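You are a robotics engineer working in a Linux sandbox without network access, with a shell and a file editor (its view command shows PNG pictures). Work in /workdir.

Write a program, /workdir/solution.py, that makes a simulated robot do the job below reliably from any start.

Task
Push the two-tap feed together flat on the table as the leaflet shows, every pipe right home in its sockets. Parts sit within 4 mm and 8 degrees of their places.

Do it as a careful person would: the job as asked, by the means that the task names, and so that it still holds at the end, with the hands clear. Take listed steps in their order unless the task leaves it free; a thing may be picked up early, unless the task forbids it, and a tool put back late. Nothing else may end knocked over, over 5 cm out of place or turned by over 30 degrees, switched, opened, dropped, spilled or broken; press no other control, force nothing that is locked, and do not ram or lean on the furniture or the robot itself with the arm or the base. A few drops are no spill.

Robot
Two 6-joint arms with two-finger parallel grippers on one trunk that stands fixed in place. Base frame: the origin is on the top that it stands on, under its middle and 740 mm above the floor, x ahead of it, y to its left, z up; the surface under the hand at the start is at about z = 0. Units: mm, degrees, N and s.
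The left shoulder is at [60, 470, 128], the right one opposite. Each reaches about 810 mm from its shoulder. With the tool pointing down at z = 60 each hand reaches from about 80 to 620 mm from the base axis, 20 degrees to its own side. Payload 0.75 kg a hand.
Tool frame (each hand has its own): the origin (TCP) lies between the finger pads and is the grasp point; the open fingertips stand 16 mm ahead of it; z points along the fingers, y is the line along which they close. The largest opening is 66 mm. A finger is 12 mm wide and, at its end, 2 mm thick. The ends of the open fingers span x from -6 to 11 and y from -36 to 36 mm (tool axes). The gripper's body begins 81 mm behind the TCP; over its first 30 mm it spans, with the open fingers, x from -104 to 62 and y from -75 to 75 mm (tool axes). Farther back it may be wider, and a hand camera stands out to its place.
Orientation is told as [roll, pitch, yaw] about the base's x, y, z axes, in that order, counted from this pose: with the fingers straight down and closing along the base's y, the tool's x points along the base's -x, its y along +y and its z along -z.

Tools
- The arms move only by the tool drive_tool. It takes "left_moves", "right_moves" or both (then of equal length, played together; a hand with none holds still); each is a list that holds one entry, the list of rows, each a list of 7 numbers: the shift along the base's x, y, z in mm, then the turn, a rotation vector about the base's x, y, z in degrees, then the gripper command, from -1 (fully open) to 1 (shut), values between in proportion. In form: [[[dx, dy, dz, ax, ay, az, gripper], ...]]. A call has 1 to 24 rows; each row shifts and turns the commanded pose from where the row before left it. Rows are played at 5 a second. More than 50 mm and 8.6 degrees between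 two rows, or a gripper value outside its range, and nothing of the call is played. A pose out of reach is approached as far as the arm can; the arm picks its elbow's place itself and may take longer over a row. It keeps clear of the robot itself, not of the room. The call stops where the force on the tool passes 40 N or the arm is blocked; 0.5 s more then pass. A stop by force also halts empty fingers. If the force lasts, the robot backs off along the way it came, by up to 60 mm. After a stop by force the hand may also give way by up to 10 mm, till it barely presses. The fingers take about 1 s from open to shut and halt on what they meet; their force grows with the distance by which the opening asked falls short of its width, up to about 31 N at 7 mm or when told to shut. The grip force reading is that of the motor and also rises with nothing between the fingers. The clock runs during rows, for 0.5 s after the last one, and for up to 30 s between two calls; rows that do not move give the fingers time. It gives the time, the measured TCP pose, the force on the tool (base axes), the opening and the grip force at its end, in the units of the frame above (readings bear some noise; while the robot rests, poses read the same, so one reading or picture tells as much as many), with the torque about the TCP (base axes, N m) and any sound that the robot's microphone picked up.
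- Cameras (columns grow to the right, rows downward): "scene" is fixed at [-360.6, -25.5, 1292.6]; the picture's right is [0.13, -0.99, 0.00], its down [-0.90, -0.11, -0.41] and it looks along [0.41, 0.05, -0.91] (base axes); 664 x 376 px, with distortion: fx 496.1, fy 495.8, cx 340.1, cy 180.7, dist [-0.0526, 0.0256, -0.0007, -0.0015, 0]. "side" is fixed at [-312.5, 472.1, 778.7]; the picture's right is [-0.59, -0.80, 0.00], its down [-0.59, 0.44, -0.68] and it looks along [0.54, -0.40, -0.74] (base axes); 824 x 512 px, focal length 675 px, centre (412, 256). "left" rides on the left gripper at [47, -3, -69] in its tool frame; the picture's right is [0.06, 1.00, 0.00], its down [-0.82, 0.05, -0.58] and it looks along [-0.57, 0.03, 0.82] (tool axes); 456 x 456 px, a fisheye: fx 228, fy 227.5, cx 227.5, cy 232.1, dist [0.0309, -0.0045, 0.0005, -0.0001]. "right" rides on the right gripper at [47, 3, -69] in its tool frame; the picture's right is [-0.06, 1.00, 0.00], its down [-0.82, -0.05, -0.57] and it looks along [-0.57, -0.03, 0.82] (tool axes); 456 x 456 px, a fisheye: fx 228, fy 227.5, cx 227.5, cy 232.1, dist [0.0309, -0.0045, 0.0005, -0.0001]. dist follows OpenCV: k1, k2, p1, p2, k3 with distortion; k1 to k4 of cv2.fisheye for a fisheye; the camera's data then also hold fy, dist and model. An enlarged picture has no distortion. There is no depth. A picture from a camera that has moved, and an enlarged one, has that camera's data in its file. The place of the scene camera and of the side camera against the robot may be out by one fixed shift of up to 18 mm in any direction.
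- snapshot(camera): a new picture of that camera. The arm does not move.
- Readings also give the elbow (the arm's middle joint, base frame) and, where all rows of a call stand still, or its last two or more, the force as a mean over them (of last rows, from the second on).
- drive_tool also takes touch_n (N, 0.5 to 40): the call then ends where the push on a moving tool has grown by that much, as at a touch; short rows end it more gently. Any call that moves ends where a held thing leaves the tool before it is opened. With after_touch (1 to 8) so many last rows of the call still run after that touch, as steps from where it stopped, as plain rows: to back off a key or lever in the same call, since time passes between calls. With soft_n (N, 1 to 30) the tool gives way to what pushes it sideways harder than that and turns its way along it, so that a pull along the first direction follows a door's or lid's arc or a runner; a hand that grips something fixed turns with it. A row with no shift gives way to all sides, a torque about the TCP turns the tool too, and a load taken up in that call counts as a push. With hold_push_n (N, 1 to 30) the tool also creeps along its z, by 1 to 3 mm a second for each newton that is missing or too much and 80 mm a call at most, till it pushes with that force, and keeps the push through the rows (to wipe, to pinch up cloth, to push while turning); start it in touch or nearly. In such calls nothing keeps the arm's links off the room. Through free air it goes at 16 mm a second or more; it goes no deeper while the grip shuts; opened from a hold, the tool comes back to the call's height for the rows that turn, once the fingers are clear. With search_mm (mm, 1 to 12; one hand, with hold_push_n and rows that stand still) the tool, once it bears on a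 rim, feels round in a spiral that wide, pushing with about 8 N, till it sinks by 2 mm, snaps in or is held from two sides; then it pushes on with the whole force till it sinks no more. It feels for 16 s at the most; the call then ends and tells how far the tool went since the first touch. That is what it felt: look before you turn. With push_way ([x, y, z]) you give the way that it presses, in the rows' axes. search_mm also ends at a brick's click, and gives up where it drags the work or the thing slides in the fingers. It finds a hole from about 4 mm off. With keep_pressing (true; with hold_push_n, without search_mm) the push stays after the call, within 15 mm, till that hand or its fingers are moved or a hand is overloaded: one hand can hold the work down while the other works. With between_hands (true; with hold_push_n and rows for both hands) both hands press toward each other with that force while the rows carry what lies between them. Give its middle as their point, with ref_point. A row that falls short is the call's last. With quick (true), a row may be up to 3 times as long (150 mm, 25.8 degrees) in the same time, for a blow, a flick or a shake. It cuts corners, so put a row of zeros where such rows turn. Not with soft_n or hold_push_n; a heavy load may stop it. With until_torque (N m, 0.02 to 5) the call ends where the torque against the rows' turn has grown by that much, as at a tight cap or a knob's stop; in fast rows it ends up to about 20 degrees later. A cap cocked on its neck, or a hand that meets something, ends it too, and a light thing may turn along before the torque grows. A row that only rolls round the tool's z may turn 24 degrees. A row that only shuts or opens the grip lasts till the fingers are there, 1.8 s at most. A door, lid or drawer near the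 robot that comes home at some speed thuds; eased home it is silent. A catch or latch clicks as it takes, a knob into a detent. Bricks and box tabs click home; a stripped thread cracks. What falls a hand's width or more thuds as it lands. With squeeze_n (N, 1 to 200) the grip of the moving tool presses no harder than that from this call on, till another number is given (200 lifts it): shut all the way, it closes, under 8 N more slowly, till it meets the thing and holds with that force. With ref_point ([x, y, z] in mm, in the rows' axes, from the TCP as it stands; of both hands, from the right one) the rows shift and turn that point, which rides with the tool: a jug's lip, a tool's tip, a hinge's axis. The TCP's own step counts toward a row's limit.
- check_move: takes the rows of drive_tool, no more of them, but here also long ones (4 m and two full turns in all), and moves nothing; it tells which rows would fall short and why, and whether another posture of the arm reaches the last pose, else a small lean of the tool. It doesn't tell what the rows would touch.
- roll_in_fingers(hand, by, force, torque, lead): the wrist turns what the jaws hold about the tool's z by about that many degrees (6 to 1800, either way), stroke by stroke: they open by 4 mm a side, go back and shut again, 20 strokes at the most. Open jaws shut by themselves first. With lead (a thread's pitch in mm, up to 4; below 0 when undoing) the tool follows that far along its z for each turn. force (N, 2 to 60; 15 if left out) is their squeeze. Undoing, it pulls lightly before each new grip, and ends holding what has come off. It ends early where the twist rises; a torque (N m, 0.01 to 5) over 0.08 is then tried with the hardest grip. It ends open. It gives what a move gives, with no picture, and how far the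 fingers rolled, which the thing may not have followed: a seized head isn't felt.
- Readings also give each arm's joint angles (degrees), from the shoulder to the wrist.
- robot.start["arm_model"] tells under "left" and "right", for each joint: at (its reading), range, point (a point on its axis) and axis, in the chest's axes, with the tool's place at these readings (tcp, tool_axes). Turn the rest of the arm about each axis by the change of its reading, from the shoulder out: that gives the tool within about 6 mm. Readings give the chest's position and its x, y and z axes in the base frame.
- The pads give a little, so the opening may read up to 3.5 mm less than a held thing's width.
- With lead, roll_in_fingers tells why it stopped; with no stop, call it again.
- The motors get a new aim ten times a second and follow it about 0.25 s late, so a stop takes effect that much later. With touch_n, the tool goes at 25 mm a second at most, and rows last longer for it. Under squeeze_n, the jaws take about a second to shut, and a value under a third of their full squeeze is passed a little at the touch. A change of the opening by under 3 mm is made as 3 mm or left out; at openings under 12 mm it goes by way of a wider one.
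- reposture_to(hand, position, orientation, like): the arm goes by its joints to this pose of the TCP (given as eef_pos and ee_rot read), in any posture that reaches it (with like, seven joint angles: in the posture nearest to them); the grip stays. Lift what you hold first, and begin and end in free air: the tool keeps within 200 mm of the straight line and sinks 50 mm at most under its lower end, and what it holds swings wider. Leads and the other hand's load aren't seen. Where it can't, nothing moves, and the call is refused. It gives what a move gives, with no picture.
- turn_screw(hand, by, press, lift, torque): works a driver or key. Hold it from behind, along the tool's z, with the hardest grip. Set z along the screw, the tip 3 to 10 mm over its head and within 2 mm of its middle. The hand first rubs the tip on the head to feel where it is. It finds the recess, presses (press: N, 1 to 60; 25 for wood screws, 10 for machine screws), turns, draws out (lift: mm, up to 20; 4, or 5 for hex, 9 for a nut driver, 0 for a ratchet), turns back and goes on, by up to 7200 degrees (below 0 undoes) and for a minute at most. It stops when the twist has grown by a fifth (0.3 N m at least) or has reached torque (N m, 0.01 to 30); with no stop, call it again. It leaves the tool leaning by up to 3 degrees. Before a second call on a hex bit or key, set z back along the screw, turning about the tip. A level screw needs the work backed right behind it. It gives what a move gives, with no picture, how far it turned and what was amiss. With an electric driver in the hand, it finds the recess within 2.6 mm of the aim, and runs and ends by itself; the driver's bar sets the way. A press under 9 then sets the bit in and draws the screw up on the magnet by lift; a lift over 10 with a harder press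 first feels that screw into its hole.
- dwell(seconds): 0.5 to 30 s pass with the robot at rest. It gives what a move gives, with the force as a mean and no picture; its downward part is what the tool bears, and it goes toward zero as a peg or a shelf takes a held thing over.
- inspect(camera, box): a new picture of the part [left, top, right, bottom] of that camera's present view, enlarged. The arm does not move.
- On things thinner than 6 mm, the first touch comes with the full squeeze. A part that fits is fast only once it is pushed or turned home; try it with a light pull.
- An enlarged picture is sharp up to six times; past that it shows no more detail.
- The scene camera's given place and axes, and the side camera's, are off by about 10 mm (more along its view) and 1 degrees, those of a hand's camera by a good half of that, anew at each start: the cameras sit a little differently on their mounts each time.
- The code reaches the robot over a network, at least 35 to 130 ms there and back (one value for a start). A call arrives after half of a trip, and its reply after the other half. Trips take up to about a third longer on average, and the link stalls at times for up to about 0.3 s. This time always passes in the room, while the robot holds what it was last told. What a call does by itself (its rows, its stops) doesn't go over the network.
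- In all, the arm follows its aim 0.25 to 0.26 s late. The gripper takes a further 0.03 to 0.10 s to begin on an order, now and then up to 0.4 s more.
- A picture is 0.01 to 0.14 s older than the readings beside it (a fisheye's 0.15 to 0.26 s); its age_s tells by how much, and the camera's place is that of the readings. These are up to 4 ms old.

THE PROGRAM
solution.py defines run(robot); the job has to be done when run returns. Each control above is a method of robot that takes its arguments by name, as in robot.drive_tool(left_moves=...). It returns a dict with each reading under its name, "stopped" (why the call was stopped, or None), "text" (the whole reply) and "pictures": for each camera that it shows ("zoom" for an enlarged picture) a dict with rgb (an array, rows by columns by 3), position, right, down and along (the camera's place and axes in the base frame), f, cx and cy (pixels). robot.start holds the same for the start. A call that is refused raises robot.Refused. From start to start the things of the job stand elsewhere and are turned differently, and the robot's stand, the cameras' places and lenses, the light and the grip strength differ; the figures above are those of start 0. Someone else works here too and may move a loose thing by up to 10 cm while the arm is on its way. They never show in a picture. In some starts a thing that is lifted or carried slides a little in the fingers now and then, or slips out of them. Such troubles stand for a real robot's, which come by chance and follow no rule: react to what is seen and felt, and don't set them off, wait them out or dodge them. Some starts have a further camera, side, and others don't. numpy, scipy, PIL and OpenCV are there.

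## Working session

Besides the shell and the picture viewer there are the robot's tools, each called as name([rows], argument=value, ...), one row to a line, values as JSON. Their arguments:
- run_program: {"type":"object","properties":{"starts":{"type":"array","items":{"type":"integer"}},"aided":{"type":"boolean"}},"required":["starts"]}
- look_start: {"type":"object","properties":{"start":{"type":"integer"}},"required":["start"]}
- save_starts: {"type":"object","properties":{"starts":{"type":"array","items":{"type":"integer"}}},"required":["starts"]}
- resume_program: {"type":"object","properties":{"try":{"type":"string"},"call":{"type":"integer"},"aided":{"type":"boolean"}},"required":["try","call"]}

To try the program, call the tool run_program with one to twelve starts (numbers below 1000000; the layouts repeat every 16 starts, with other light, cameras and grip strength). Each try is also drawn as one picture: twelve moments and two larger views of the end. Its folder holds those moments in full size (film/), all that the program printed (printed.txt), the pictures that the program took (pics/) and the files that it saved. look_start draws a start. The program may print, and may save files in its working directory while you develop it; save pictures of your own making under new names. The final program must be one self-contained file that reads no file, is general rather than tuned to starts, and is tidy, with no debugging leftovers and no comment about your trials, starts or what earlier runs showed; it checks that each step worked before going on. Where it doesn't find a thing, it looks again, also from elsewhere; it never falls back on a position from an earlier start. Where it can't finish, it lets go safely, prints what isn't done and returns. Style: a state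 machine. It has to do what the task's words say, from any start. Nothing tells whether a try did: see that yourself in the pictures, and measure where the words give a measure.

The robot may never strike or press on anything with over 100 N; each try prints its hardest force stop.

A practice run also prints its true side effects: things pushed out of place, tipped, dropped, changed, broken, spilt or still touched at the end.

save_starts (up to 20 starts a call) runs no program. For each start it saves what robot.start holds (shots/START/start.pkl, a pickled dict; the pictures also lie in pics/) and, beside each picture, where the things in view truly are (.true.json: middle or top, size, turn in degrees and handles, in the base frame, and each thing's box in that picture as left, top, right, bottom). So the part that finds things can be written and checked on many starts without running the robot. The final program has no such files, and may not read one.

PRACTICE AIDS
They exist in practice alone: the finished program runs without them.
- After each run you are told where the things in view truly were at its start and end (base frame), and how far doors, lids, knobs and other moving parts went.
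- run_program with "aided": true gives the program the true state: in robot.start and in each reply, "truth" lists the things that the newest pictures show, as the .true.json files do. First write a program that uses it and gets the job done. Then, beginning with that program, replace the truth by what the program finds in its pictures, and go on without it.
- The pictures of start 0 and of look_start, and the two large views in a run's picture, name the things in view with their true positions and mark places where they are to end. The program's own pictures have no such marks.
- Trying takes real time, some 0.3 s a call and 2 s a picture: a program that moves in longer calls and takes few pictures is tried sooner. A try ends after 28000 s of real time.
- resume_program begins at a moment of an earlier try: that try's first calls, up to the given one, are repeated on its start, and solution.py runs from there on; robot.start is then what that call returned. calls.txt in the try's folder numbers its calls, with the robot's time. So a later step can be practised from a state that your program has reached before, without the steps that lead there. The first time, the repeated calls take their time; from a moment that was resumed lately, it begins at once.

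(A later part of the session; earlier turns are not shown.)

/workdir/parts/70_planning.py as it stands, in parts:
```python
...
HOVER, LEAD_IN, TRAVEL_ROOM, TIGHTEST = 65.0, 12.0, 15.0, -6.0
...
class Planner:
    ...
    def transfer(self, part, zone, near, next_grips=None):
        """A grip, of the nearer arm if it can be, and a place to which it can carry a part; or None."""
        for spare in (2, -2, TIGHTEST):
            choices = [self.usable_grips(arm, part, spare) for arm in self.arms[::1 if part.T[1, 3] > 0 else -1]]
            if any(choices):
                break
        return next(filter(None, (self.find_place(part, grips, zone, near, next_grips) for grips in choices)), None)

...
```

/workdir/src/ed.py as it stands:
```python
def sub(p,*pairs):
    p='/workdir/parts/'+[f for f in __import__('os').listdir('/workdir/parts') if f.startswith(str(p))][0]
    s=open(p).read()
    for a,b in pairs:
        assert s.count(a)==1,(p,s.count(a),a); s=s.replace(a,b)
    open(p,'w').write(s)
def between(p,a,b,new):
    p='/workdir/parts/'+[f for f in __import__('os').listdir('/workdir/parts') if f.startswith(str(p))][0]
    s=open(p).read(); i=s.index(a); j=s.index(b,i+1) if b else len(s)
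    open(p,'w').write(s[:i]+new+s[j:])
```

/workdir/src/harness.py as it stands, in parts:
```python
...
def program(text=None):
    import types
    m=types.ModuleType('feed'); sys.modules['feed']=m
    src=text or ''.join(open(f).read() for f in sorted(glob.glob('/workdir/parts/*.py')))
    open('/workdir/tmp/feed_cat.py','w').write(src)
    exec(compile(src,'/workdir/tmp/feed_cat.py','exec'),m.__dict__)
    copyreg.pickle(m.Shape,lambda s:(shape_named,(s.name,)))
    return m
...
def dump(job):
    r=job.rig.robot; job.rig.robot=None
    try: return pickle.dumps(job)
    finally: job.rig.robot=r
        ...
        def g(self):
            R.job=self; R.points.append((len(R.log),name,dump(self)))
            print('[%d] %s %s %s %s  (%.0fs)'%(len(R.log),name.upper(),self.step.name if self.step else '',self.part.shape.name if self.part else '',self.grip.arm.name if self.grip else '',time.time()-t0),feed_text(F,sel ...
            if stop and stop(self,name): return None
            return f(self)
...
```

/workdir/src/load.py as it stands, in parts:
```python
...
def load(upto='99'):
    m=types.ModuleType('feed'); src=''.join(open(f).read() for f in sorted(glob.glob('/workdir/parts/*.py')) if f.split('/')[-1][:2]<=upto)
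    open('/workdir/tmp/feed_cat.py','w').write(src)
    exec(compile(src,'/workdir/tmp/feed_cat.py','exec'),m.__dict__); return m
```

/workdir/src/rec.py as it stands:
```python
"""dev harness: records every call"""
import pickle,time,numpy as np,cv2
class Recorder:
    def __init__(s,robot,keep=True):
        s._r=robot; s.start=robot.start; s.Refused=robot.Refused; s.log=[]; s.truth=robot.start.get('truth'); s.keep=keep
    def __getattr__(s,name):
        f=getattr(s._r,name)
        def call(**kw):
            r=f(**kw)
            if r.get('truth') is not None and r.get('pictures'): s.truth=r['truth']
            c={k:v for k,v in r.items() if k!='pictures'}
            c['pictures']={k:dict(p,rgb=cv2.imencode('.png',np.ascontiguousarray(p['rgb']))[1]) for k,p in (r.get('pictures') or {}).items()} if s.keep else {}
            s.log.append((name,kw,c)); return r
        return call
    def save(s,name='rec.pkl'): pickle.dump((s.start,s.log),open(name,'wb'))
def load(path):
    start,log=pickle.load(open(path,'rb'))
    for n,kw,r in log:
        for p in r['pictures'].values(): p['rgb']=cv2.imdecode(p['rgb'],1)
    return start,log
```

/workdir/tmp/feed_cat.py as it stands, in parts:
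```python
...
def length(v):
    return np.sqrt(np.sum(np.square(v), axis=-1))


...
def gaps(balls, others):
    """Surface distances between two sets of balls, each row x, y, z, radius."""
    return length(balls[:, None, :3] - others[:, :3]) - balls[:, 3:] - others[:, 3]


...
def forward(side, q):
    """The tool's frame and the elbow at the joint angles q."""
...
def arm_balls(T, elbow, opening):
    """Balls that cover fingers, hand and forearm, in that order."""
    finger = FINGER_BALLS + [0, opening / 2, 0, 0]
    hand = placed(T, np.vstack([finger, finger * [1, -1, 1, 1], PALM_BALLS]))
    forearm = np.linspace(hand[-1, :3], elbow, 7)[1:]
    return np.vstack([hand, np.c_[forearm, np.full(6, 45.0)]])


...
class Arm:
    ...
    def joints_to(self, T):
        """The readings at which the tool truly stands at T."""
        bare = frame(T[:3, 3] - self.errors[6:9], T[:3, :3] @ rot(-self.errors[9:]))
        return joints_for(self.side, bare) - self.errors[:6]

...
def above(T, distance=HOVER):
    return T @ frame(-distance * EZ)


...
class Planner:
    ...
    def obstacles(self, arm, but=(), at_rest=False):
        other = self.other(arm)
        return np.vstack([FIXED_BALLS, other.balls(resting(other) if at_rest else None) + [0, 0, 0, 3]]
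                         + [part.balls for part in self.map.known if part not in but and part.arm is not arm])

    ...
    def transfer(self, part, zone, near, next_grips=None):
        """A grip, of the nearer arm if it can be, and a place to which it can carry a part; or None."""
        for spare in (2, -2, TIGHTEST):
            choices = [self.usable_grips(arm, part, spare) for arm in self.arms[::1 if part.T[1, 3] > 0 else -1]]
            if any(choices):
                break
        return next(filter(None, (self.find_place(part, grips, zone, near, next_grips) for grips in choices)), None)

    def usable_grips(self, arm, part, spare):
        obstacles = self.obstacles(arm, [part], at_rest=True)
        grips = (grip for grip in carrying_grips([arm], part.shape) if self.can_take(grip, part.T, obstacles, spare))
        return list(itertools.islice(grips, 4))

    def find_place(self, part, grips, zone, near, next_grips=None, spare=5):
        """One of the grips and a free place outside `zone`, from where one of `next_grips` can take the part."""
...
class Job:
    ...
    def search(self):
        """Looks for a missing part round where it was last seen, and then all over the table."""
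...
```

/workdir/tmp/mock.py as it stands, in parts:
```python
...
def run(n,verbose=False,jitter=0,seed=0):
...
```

View /workdir/tmp/leaflets.png

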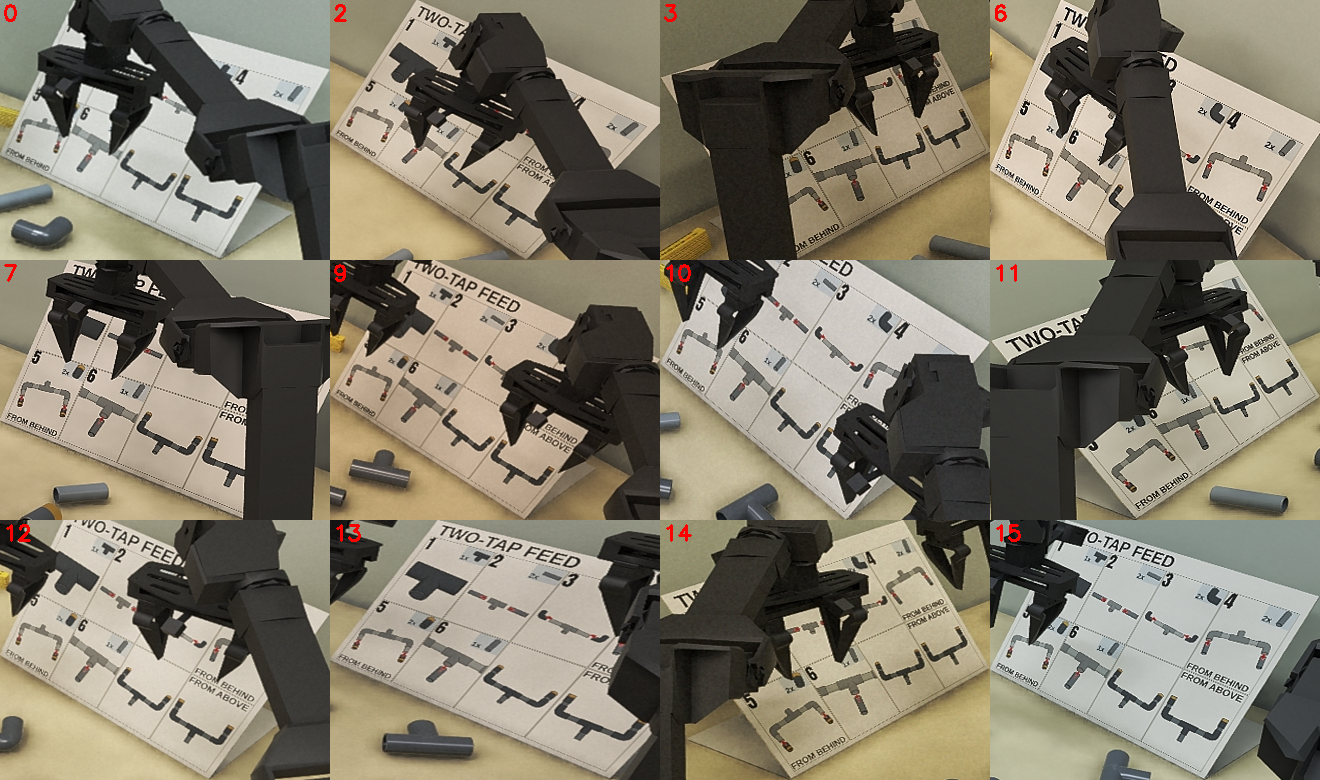

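```bash
cd /workdir && export OMP_NUM_THREADS=1 && cat > tmp/mock2.py <<'E'
import sys; sys.path.insert(0,'tmp')
import mock,traceback
for seed in map(int,sys.argv[2:]):
    for n in range(16):
        print('seed',seed,end=' ')
        try: mock.run(n,False,float(sys.argv[1]),seed*100+n)
        except Exception: print(n,'CRASH',traceback.format_exc()[-400:])
E
(timeout 560 python tmp/mock2.py 35 1 2 3 > tmp/m_a.txt 2>&1 &) ; timeout 560 python tmp/mock2.py 35 4 5 6 > tmp/m_b.txt 2>&1; sleep 5; cat tmp/m_a.txt tmp/m_b.txt | wc -l; cat tmp/m_a.txt tmp/m_b.txt | grep -v "\['The feed is together.'\]" | cut -c1-300
```

```text
96
```

```bash
cd /workdir && ls runs/023*/ runs/019*/ runs/045*/; cat runs/023*/solution.py | head -60; cat runs/023*/printed.txt | head -50 | cut -c1-200
```

```text
runs/019_start9/:
calls.txt
film
film.png
pics
printed.txt
probe.pkl
solution.py

runs/023_start9/:
calls.txt
film
film.png
pics
printed.txt
probe.pkl
solution.py

runs/045_start4/:
calls.txt
film
film.png
pics
printed.txt
probe.pkl
solution.py
import sys; sys.path.insert(0,'/workdir/src')
import harness,pickle,re,itertools,numpy as np
def run(robot):
    F=harness.program(); rig=F.Rig(robot); out=[]
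    for arm in rig.arms: rig.rest(arm)
    arm=rig.arms[1]; c=F.shoulder(-1)*[1,1,0]
    for opening,azs,leans in((42,(40,90,120),(-25,0,25)),(5,(90,),(0,))):
      arm.open_to(opening); rig.play({arm:[arm.still()]})
      for az,roll,lean,facing,yaw in itertools.product(azs,(0,12,22,32,42),leans,(0,180),(0,30,-30,60,-60,90)):
        out_=F.toward(az); R=F.rot(az*F.EZ)@F.rot(roll*F.EY)@F.tool_axes(90+facing+yaw,lean)
        P=lambda r,z=22:F.frame(c+r*out_+z*F.EZ,R)
        qs=[arm.joints_to(P(r)) for r in range(200,109,-5)]; far=arm.joints_to(P(230,90))
        if any((np.minimum(q-F.JOINT_RANGE[:,0],F.JOINT_RANGE[:,1]-q)<0).any() for q in (far,qs[0],qs[10])): continue
        path=list(np.linspace(arm.joints,far,6))+qs
        Ts=[F.forward(arm.side,q)[0] for q in path]
        rows=[F.difference(b,a).tolist()+[arm.grip] for a,b in zip(Ts,Ts[1:])]
        try: r=robot.check_move(**{arm.name+'_moves':[rows]})
        except robot.Refused as e: r={'text':'REFUSED '+str(e)}
        out.append((opening,az,roll,lean,facing,yaw,np.array(path),r['text']))
    pickle.dump(out,open('probe.pkl','wb'))
```

```bash
cd /workdir && export OMP_NUM_THREADS=1 && python - <<'E'
import sys,pickle,re; sys.path[:0]=['src','tmp']
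import harness,numpy as np
F=harness.program(); np.set_printoptions(precision=1,suppress=True,linewidth=200)
D=pickle.load(open('runs/023_start9/probe.pkl','rb')); print(len(D)); print(D[0][-1][:600]); print(D[200][-1][:600])
rows=[]
for op,az,roll,lean,facing,yaw,path,text in D:
    m=re.search(r'row (\d+)',text)
    if not m or 'body' not in text: continue
    k=int(m.group(1))
    if k<7: continue
    def room(q):
        T,el=F.forward(-1,q); B=F.arm_balls(T,el,op); G=F.gaps(B,F.FIXED_BALLS); return G.min()
    rows.append((op,az,roll,lean,facing,yaw,room(path[k-1]),room(path[k])))
R=np.array(rows)
for az in (40,90,120):
    for roll in (0,12,22,32):
        s=R[(R[:,1]==az)&(R[:,2]==roll)&(R[:,0]==42)]; print(az,roll,len(s),np.percentile(s[:,6:].mean(1),[0,25,50,75,100]))
E
```

```text
532
right hand would fall short: row 14, 15, 16, 17, 18, 19, 20, 21, 22, 23, 24 (row 14: the arm would meet the robot's body; short by 4.0 mm and 0.0 degrees; no clear posture reaches the last pose from here)
right hand would fall short: row 20, 21, 22, 23, 24 (row 20: the arm would meet the robot's body; short by 3.0 mm and 0.0 degrees; no clear posture reaches the last pose from here)
40 0 27 [-23.5  -3.6   0.4   4.6  10. ]
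40 12 32 [-26.2  -2.5  -0.5   3.8  13.9]
40 22 33 [-28.3  -2.5   0.1   2.2  11.5]
40 32 33 [-20.3  -3.6  -2.5   1.   11.1]
90 0 28 [-23.9  -8.2  -3.2   1.3  10. ]
90 12 32 [-29.5  -8.3  -4.3  -0.4   5.9]
90 22 33 [-28.3  -9.8  -5.1  -2.1   6.8]
90 32 33 [-20.3  -8.8  -7.5  -3.5   6.1]
120 0 25 [-27.6  -4.4  -1.8   4.6  10. ]
120 12 30 [-26.2  -2.4  -0.5   3.3  10.2]
120 22 33 [-28.3  -3.6  -0.8   2.2  11.5]
120 32 33 [-20.3  -3.9  -3.    1.   11.1]
```

```bash
cd /workdir && export OMP_NUM_THREADS=1 && cat > tmp/fitbase.py <<'E'
import sys,pickle,re; sys.path[:0]=['src','tmp']
import harness,numpy as np
from scipy.optimize import least_squares
F=harness.program(); np.set_printoptions(precision=1,suppress=True,linewidth=200)
D=pickle.load(open('runs/023_start9/probe.pkl','rb'))
rows=[];Ts=[]
for op,az,roll,lean,facing,yaw,path,text in D:
    m=re.search(r'row (\d+): the arm would meet the robot.s body; short by ([\d.]+)',text)
    if not m: continue
    k=int(m.group(1))
    if k<7: continue
    q=(path[k-1]+path[k])/2; T,el=F.forward(-1,q); B=F.arm_balls(T,el,op); G=F.gaps(B,F.FIXED_BALLS); i,j=np.unravel_index(G.argmin(),G.shape)
    rows.append((op,az,roll,lean,facing,yaw,G.min(),i,j,np.hypot(T[0,3]-60,T[1,3]+470),*q)); Ts.append(T)
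R=np.array(rows); Ts=np.array(Ts)
if __name__=='__main__':
    for r in R[np.argsort(-R[:,6])][:28]: print(r)
    print(); 
    for r in R[(R[:,0]==42)&(R[:,2]==0)&(R[:,5]==0)]: print(r)
E
python tmp/fitbase.py
```

```text
[ 42.   40.   12.    0.    0.  -30.   13.9  11.   37.  157.5  40.  -12.9 149.    0.   55.9 120. ]
[ 42.   40.   22.   25.    0.  -30.   11.5  11.   37.  157.5  18.5 -10.3 149.7  19.8  58.4  89.6]
[ 42.   40.   22.   25.  180.   30.   11.5   5.   37.  157.5  61.5 -10.3 149.7 -19.8  58.4 -89.6]
[ 42.  120.   22.   25.    0.  -30.   11.5  11.   37.  157.5  98.5 -10.3 149.7  19.8  58.4  89.6]
[ 42.   40.   32.   25.    0.  -30.   11.1   9.   37.  147.5  20.6  -5.1 146.4  15.8  64.3  96.6]
[ 42.   40.   32.   25.  180.   30.   11.1   3.   37.  147.5  59.4  -5.1 146.4 -15.8  64.3 -96.6]
[ 42.  120.   32.   25.    0.  -30.   11.1   9.   37.  147.5 100.6  -5.1 146.4  15.8  64.3  96.6]
[  42.   120.    22.     0.   180.    30.    10.7    2.    37.   147.5  120.    -6.6  145.4   -0.    63.3 -120. ]
[ 42.   40.   22.    0.    0.  -30.   10.7   8.   37.  147.5  40.   -6.6 145.4  -0.   63.3 120. ]
[ 42.   40.   12.    0.  180.  -30.   10.2   5.   37.  157.5  40.  -12.9 149.    0.   55.9 -60. ]
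[ 42.   40.   12.    0.    0.   30.   10.2  11.   37.  157.5  40.  -12.9 149.    0.   55.9  60. ]
[ 42.  120.   12.    0.  180.  -30.   10.2   5.   37.  157.5 120.  -12.9 149.    0.   55.9 -60. ]
[ 42.   90.    0.  -25.    0.  -30.   10.   11.   37.  152.5 110.6  -8.3 148.4 -17.9  60.9 152.2]
[  42.    40.     0.   -25.   180.    30.    10.     5.    37.   152.5   19.4   -8.3  148.4   17.9   60.9 -152.2]
[  42.   120.     0.   -25.   180.    30.    10.     5.    37.   152.5   99.4   -8.3  148.4   17.9   60.9 -152.2]
[ 42.   40.    0.  -25.    0.  -30.   10.   11.   37.  152.5  60.6  -8.3 148.4 -17.9  60.9 152.2]
[  42.   120.    12.     0.   180.    30.     9.2    5.    37.   152.5  120.   -13.9  149.9    0.    56.  -120. ]
[ 42.  120.   12.    0.    0.  -30.    9.2  11.   37.  152.5 120.  -13.9 149.9   0.   56.  120. ]
[  42.    40.    12.     0.   180.    30.     9.2    5.    37.   152.5   40.   -13.9  149.9   -0.    56.  -120. ]
[ 42.   90.    0.  -25.    0.    0.    8.7  12.   37.  177.5 115.5 -10.4 150.6 -27.9  54.5 134.8]
[ 42.   90.    0.   25.  180.    0.    8.7  23.   37.  177.5 115.5 -10.4 150.6 -27.9  54.5 -45.2]
[ 42.  120.    0.   25.    0.    0.    8.7  18.   37.  177.5  94.5 -10.4 150.6  27.9  54.5  45.2]
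[ 42.  120.   32.  -25.  180.  -60.    7.5  24.   37.  147.5 106.9 -14.8 151.6  11.6  56.2 -47.2]
[ 42.   40.   32.  -25.    0.   60.    7.5  24.   37.  147.5  53.1 -14.8 151.6 -11.6  56.2  47.2]
[ 42.  120.   22.  -25.  180.  -30.    7.3   5.   37.  157.5  98.5 -10.3 149.7  19.8  58.4 -90.4]
[ 42.   40.   22.  -25.    0.   30.    7.3  11.   37.  157.5  61.5 -10.3 149.7 -19.8  58.4  90.4]
[ 42.   40.   22.  -25.  180.  -30.    7.3   5.   37.  157.5  18.5 -10.3 149.7  19.8  58.4 -90.4]
[ 42.  120.   22.    0.  180.  -30.    6.9   2.   37.  147.5 120.   -6.6 145.4  -0.   63.3 -60. ]

[ 42.   40.    0.  -25.    0.    0.   -3.6  12.   37.  162.5  67.5 -12.9 153.1 -27.2  55.2 136.2]
[  42.    40.     0.   -25.   180.     0.    -3.6   17.    37.   162.5   12.5  -12.9  153.1   27.2   55.2 -136.2]
[ 42.   40.    0.    0.    0.    0.   -4.3  12.   37.  162.5  40.  -21.5 155.1   0.   46.4  90. ]
[ 42.   40.    0.    0.  180.    0.   -4.3  17.   37.  162.5  40.  -21.5 155.1   0.   46.4 -90. ]
[ 42.   40.    0.   25.    0.    0.    0.4  18.   37.  167.5  13.2 -12.  152.3  27.5  54.9  44.3]
[ 42.   40.    0.   25.  180.    0.   -3.6  23.   37.  162.5  67.5 -12.9 153.1 -27.2  55.2 -43.8]
[ 42.   90.    0.  -25.    0.    0.    8.7  12.   37.  177.5 115.5 -10.4 150.6 -27.9  54.5 134.8]
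[  42.    90.     0.   -25.   180.     0.    -7.5   17.    37.   157.5   61.8  -13.8  153.9   26.9   55.4 -136.7]
[ 42.   90.    0.    0.    0.    0.   -8.2  12.   37.  157.5  90.  -22.7 156.    0.   46.7  90. ]
[ 42.   90.    0.    0.  180.    0.   -8.2  17.   37.  157.5  90.  -22.7 156.    0.   46.7 -90. ]
[ 42.   90.    0.   25.    0.    0.    0.4  18.   37.  167.5  63.2 -12.  152.3  27.5  54.9  44.3]
[ 42.   90.    0.   25.  180.    0.    8.7  23.   37.  177.5 115.5 -10.4 150.6 -27.9  54.5 -45.2]
[ 42.  120.    0.  -25.    0.    0.   -0.8  18.   39.  172.5 146.1 -11.2 151.4 -27.7  54.7 135.3]
[  42.   120.     0.   -25.   180.     0.     4.5   17.    37.   172.5   93.9  -11.2  151.4   27.7   54.7 -135.3]
[ 42.  120.    0.    0.    0.    0.   -4.3  12.   37.  162.5 120.  -21.5 155.1   0.   46.4  90. ]
[ 42.  120.    0.    0.  180.    0.   -4.3  17.   37.  162.5 120.  -21.5 155.1   0.   46.4 -90. ]
[ 42.  120.    0.   25.    0.    0.    8.7  18.   37.  177.5  94.5 -10.4 150.6  27.9  54.5  45.2]
[ 42.  120.    0.   25.  180.    0.   -4.5  27.   41.  177.5 145.5 -10.4 150.6 -27.9  54.5 -45.2]
```

```bash
cd /workdir && export OMP_NUM_THREADS=1 && cat > tmp/e28.py <<'E'
import sys; sys.path.insert(0,'src')
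from ed import sub,between
sub(70,('''        for spare in (2, -2, TIGHTEST):
            choices =''','''        failed = any(length((pose - part.T)[:3, 3]) < 60 for _, pose in self.shunned)
        for spare in ([22, 15, 8] if failed else []) + [2, -2, TIGHTEST]:
            choices ='''))
E
python tmp/e28.py && grep -n "def transfer" -A10 parts/70_planning.py && cat > solution.py <<'E'
import sys; sys.path.insert(0,'/workdir/src')
import harness
def run(robot): harness.run(robot,verbose=2,resume=('/workdir/runs/046_start5208',824),stop=lambda j,n:n in('hold',))
E
python - <<'E'
import sys,pickle,gzip; sys.path[:0]=['src','tmp']
import harness
F=harness.program()
pts=pickle.load(gzip.open('runs/046_start5208/points.pkl')); print([(k,n) for k,n,b in pts if 820<k<836])
E
```

```text
207:    def transfer(self, part, zone, near, next_grips=None):
208-        """A grip, of the nearer arm if it can be, and a place to which it can carry a part; or None."""
209-        failed = any(length((pose - part.T)[:3, 3]) < 60 for _, pose in self.shunned)
210-        for spare in ([22, 15, 8] if failed else []) + [2, -2, TIGHTEST]:
211-            choices = [self.usable_grips(arm, part, spare) for arm in self.arms[::1 if part.T[1, 3] > 0 else -1]]
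212-            if any(choices):
213-                break
214-        return next(filter(None, (self.find_place(part, grips, zone, near, next_grips) for grips in choices)), None)
215-
216-    def usable_grips(self, arm, part, spare):
217-        obstacles = self.obstacles(arm, [part], at_rest=True)
[(824, 'decide'), (824, 'relay'), (824, 'carry'), (832, 'recover'), (834, 'decide'), (834, 'fetch')]
```

```bash
cd /workdir && export OMP_NUM_THREADS=1 && cat > tmp/e28b.py <<'E'
import sys; sys.path.insert(0,'src')
from ed import sub,between
between(70,'    def transfer(','    def usable_grips(','''    def transfer(self, part, zone, near, next_grips=None):
        """A grip, of the nearer arm if it can be, and a place to which it can carry a part; or None."""
        failed = any(length((pose - part.T)[:3, 3]) < 60 for _, pose in self.shunned)
        roomy = [22, 15, 8] if failed else []
        for spare in roomy + [2, -2, TIGHTEST]:
            choices = [self.usable_grips(arm, part, spare) for arm in self.arms[::1 if part.T[1, 3] > 0 else -1]]
            plan = next(filter(None, (self.find_place(part, grips, zone, near, next_grips) for grips in choices)), None)
            if plan or any(choices) and spare not in roomy:
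                return plan
        return None

''')
E
python tmp/e28b.py && awk 'length>120' parts/*.py | wc -l && cat > solution.py <<'E'
import sys,pickle,gzip; sys.path.insert(0,'/workdir/src')
import harness
def run(robot):
    p='/workdir/tmp/pts5208'
    harness.run(robot,verbose=2,resume=(p,824),stop=lambda j,n:n in('hold',))
E
mkdir -p tmp/pts5208 && python - <<'E'
import pickle,gzip
pts=pickle.load(gzip.open('/workdir/runs/046_start5208/points.pkl')); pickle.dump([p for p in pts if p[:2]==(824,'decide')],gzip.open('/workdir/tmp/pts5208/points.pkl','wb'))
E
```

```text
0
```

resume_program(try="runs/046_start5208", call=824)

```text
start 5208: the program ran to its end; ended at 1484 s after 38 calls; force stops 0; side effects: none; picture: runs/049_start5208/film.png
truly, at the start (base frame, mm): feed tee middle [131.0, -14.0, 16.0], turned 142.0 degrees; long pipe middle [11.0, -218.0, 13.0], turned 83.0 degrees; feed elbow middle [148.0, -207.0, 16.0], turned -45.0 degrees; short pipe middle [-85.0, 117.0, 13.0], turned 109.0 degrees; brass-ended socket middle [10.0, 115.0, 16.0], turned 51.0 degrees; long pipe middle [46.0, -304.0, 13.0], turned 95.0 degrees; feed elbow middle [253.0, -286.0, 16.0], turned 169.0 degrees; short pipe middle [12.0, 325.0, 13.0], turned 103.0 degrees; brass-ended socket middle [147.0, 145.0, 16.0], turned 84.0 degrees; short pipe middle [227.0, 104.0, 13.0], turned 62.0 degrees
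truly, at the end (base frame, mm): feed tee middle [194.0, 7.0, 16.0], turned -85.0 degrees; long pipe middle [173.0, 75.0, 16.0], turned -176.0 degrees; feed elbow middle [153.0, 126.0, 16.0], turned -177.0 degrees; short pipe middle [138.0, -135.0, 16.0], turned 94.0 degrees; brass-ended socket middle [103.0, -138.0, 16.0], turned 94.0 degrees; long pipe middle [185.0, -63.0, 16.0], turned -175.0 degrees; feed elbow middle [174.0, -117.0, 16.0], turned 95.0 degrees; short pipe middle [239.0, 121.0, 13.0], turned -146.0 degrees; brass-ended socket middle [79.0, 139.0, 16.0], turned 92.0 degrees; short pipe middle [115.0, 140.0, 16.0], turned 21.0 degrees
Not done: the branch pipe is not fitted
END 53s calls 862 setbacks 3 nudges 0 known 10 tee [175.7   4.6] -85.4  le 1.8(-1.8,2.2,-1.6) re 1.4(1.4,0.2,-0.4) ls -0.2(-6.0,2.5,-2.5) rs -0.1(0.3,0.4,-0.8)
```

```bash
cd /workdir && export OMP_NUM_THREADS=1 && cut -c1-130 runs/049_start5208/log.txt; python - <<'E'
import sys,pickle,gzip; sys.path[:0]=['src','tmp']
import harness,numpy as np
F=harness.program(); np.set_printoptions(precision=1,suppress=True,linewidth=200)
for k,n,b in pickle.load(gzip.open('runs/049_start5208/points.pkl')):
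    if n in('carry','fetch'):
        j=pickle.loads(b); P=j.planner; g=j.grip; ob=P.obstacles(g.arm,[j.part],at_rest=True)
        print(k,n,len(P.shunned),np.array([P.room(g.arm,g.arm.joints_to(F.above(j.part.T@g.T,h)),g.opening,ob) for h in (0,15,35,65)]),g.arm.joints_to(j.part.T@g.T),j.goal[:2,3])
E
```

```text
[824] DECIDE right socket socket right  (0s) tee [175.9   3.9] -85.3  le 2.2(-2.2,1.4,-1.4) re 1.1(1.1,-0.3,-0.4) rsp -0.4(0.5,0.1
[824] RELAY branch pipe short pipe   (0s) 
[824] CARRY branch pipe short pipe left  (0s) 
     move 827 r n=1 miss [ 3.3 -3.1  2.  -1.6 -1.  -1.5] F [-0.3  0.1  1.3]
     move 828 l n=3 miss [-0.5 -2.6  4.3 -1.5  0.7 -0.1] F [0.6 1.4 0.7]
   look 829 l seen 74/0.82 known 10
     move 830 l n=1 miss [-1.   0.5 -0.9  0.6 -0.3  0.1] F [ 0.  -0.9 -0.2]
     move 831 l n=1 miss [-1.6 -0.9  0.6  0.2  0.1  0. ] F [-1.9 -3.7 -1.8]
     move 832 l n=1 miss [ 1.  -0.8  0.9 -0.6  0.1  0.1] F [-1.2 -2.1  0. ]
     move 833 l n=1 miss [ 0.8 -0.3  0.1 -0.  -0.1  0.2] F [-0.1 -2.5  0.8]
     move 837 l n=3 miss [-1.4  3.8 -2.7  0.6  0.1  0.2] F [-1.1  2.6 -1.4]
   look 838 l seen 56/1.00 known 10
     move 839 l n=1 miss [ 0.4 -1.5  0.8 -0.2  0.1 -0.1] F [ 0.5 -1.  -0.2]
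     move 840 l n=1 miss [ 1.8  0.7  1.5  0.1 -0.2  0.4] F [0.6 0.8 1.1]
   look 843 l seen 86/0.96 known 10
[843] DECIDE branch pipe short pipe left  (28s) tee [175.8   4.5] -85.6  le 2.2(-2.2,1.4,-1.6) re 1.0(1.0,0.4,-0.2) ls -0.4(-5.3,1
[843] FETCH branch pipe short pipe left  (28s) 
     move 845 l n=1 miss [ 2.6 -3.6  1.3 -0.3 -0.2  0.8] F [ 1.1 -1.9  0.5]
   look 846 l seen 77/0.88 known 10
     move 847 l n=1 miss [ 0.8 -0.3 -3.2 -0.  -0.  -0.2] F [ 1.6 -2.6 -0.3]
     move 848 l n=1 miss [ 0.3  1.4 -0.3  0.3  0.1  0.1] F [ 0.2  0.1 -1.6]
     move 851 l n=1 miss [ 1.6  0.3 -2.5 -0.1  0.3 -0.2] F [-4.3  4.9 -2.3]
   look 852 l seen 55/0.86 depth -32.6 off [-0.1  0.7 58.4] turn [ 0.1 -1.6 -1.2] z 16.0 par 84/0.72 known 10
[852] HOLD branch pipe short pipe left  (41s) 
[852] FINISH branch pipe short pipe left  (41s) tee [175.7   4.5] -85.4  le 2.4(-2.4,2.0,-1.7) re 1.2(1.2,0.2,-0.4) ls -0.2(-6.0,2
[852] RECOVER branch pipe short pipe left  (41s) 
[853] LAY_DOWN branch pipe short pipe left  (41s) 
     move 854 l n=1 miss [-0.3  0.1 -3.5  0.4  0.1  0.1] F [ 1.6 -1.2 -1.9]
   look 855 l seen 59/0.92 known 10
     move 856 l n=1 miss [ 0.7 -0.4  6.3 -0.6 -0.1 -0.1] F [ 0.7 -0.8  0.1]
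     move 857 l n=1 miss [-1.9 -0.1  0.4 -0.1  0.  -0.1] F [ 0.4 -0.5  3.3]
   look 860 l seen 67/0.76 known 10
     move 862 l n=1 miss [ 1.  -0.8 11.2 -0.7 -1.3 -0.2] F [ 0.  -0.6  0.4]
Not done: the branch pipe is not fitted
END 53s calls 862 setbacks 3 nudges 0 known 10 tee [175.7   4.6] -85.4  le 1.8(-1.8,2.2,-1.6) re 1.4(1.4,0.2,-0.4) ls -0.2(-6.0,2.
824 carry 1 [26.5 32.3 39.1 52.7] [115.3  -7.6 145.3  -3.6  63.4 129.4] [240. 100.]
843 fetch 1 [17.  22.8 28.  27. ] [ 59.5  10.6 121.6   9.8  33.9 155.2] [175.8   4.5]
```

```bash
cd /workdir && export OMP_NUM_THREADS=1 && cat parts/*.py > solution.py && cp solution.py tmp/final_050.py && python -c "import solution" && timeout 400 python tmp/mock2.py 20 7 | grep -c "\['The feed is together.'\]"
```

```text
16
```

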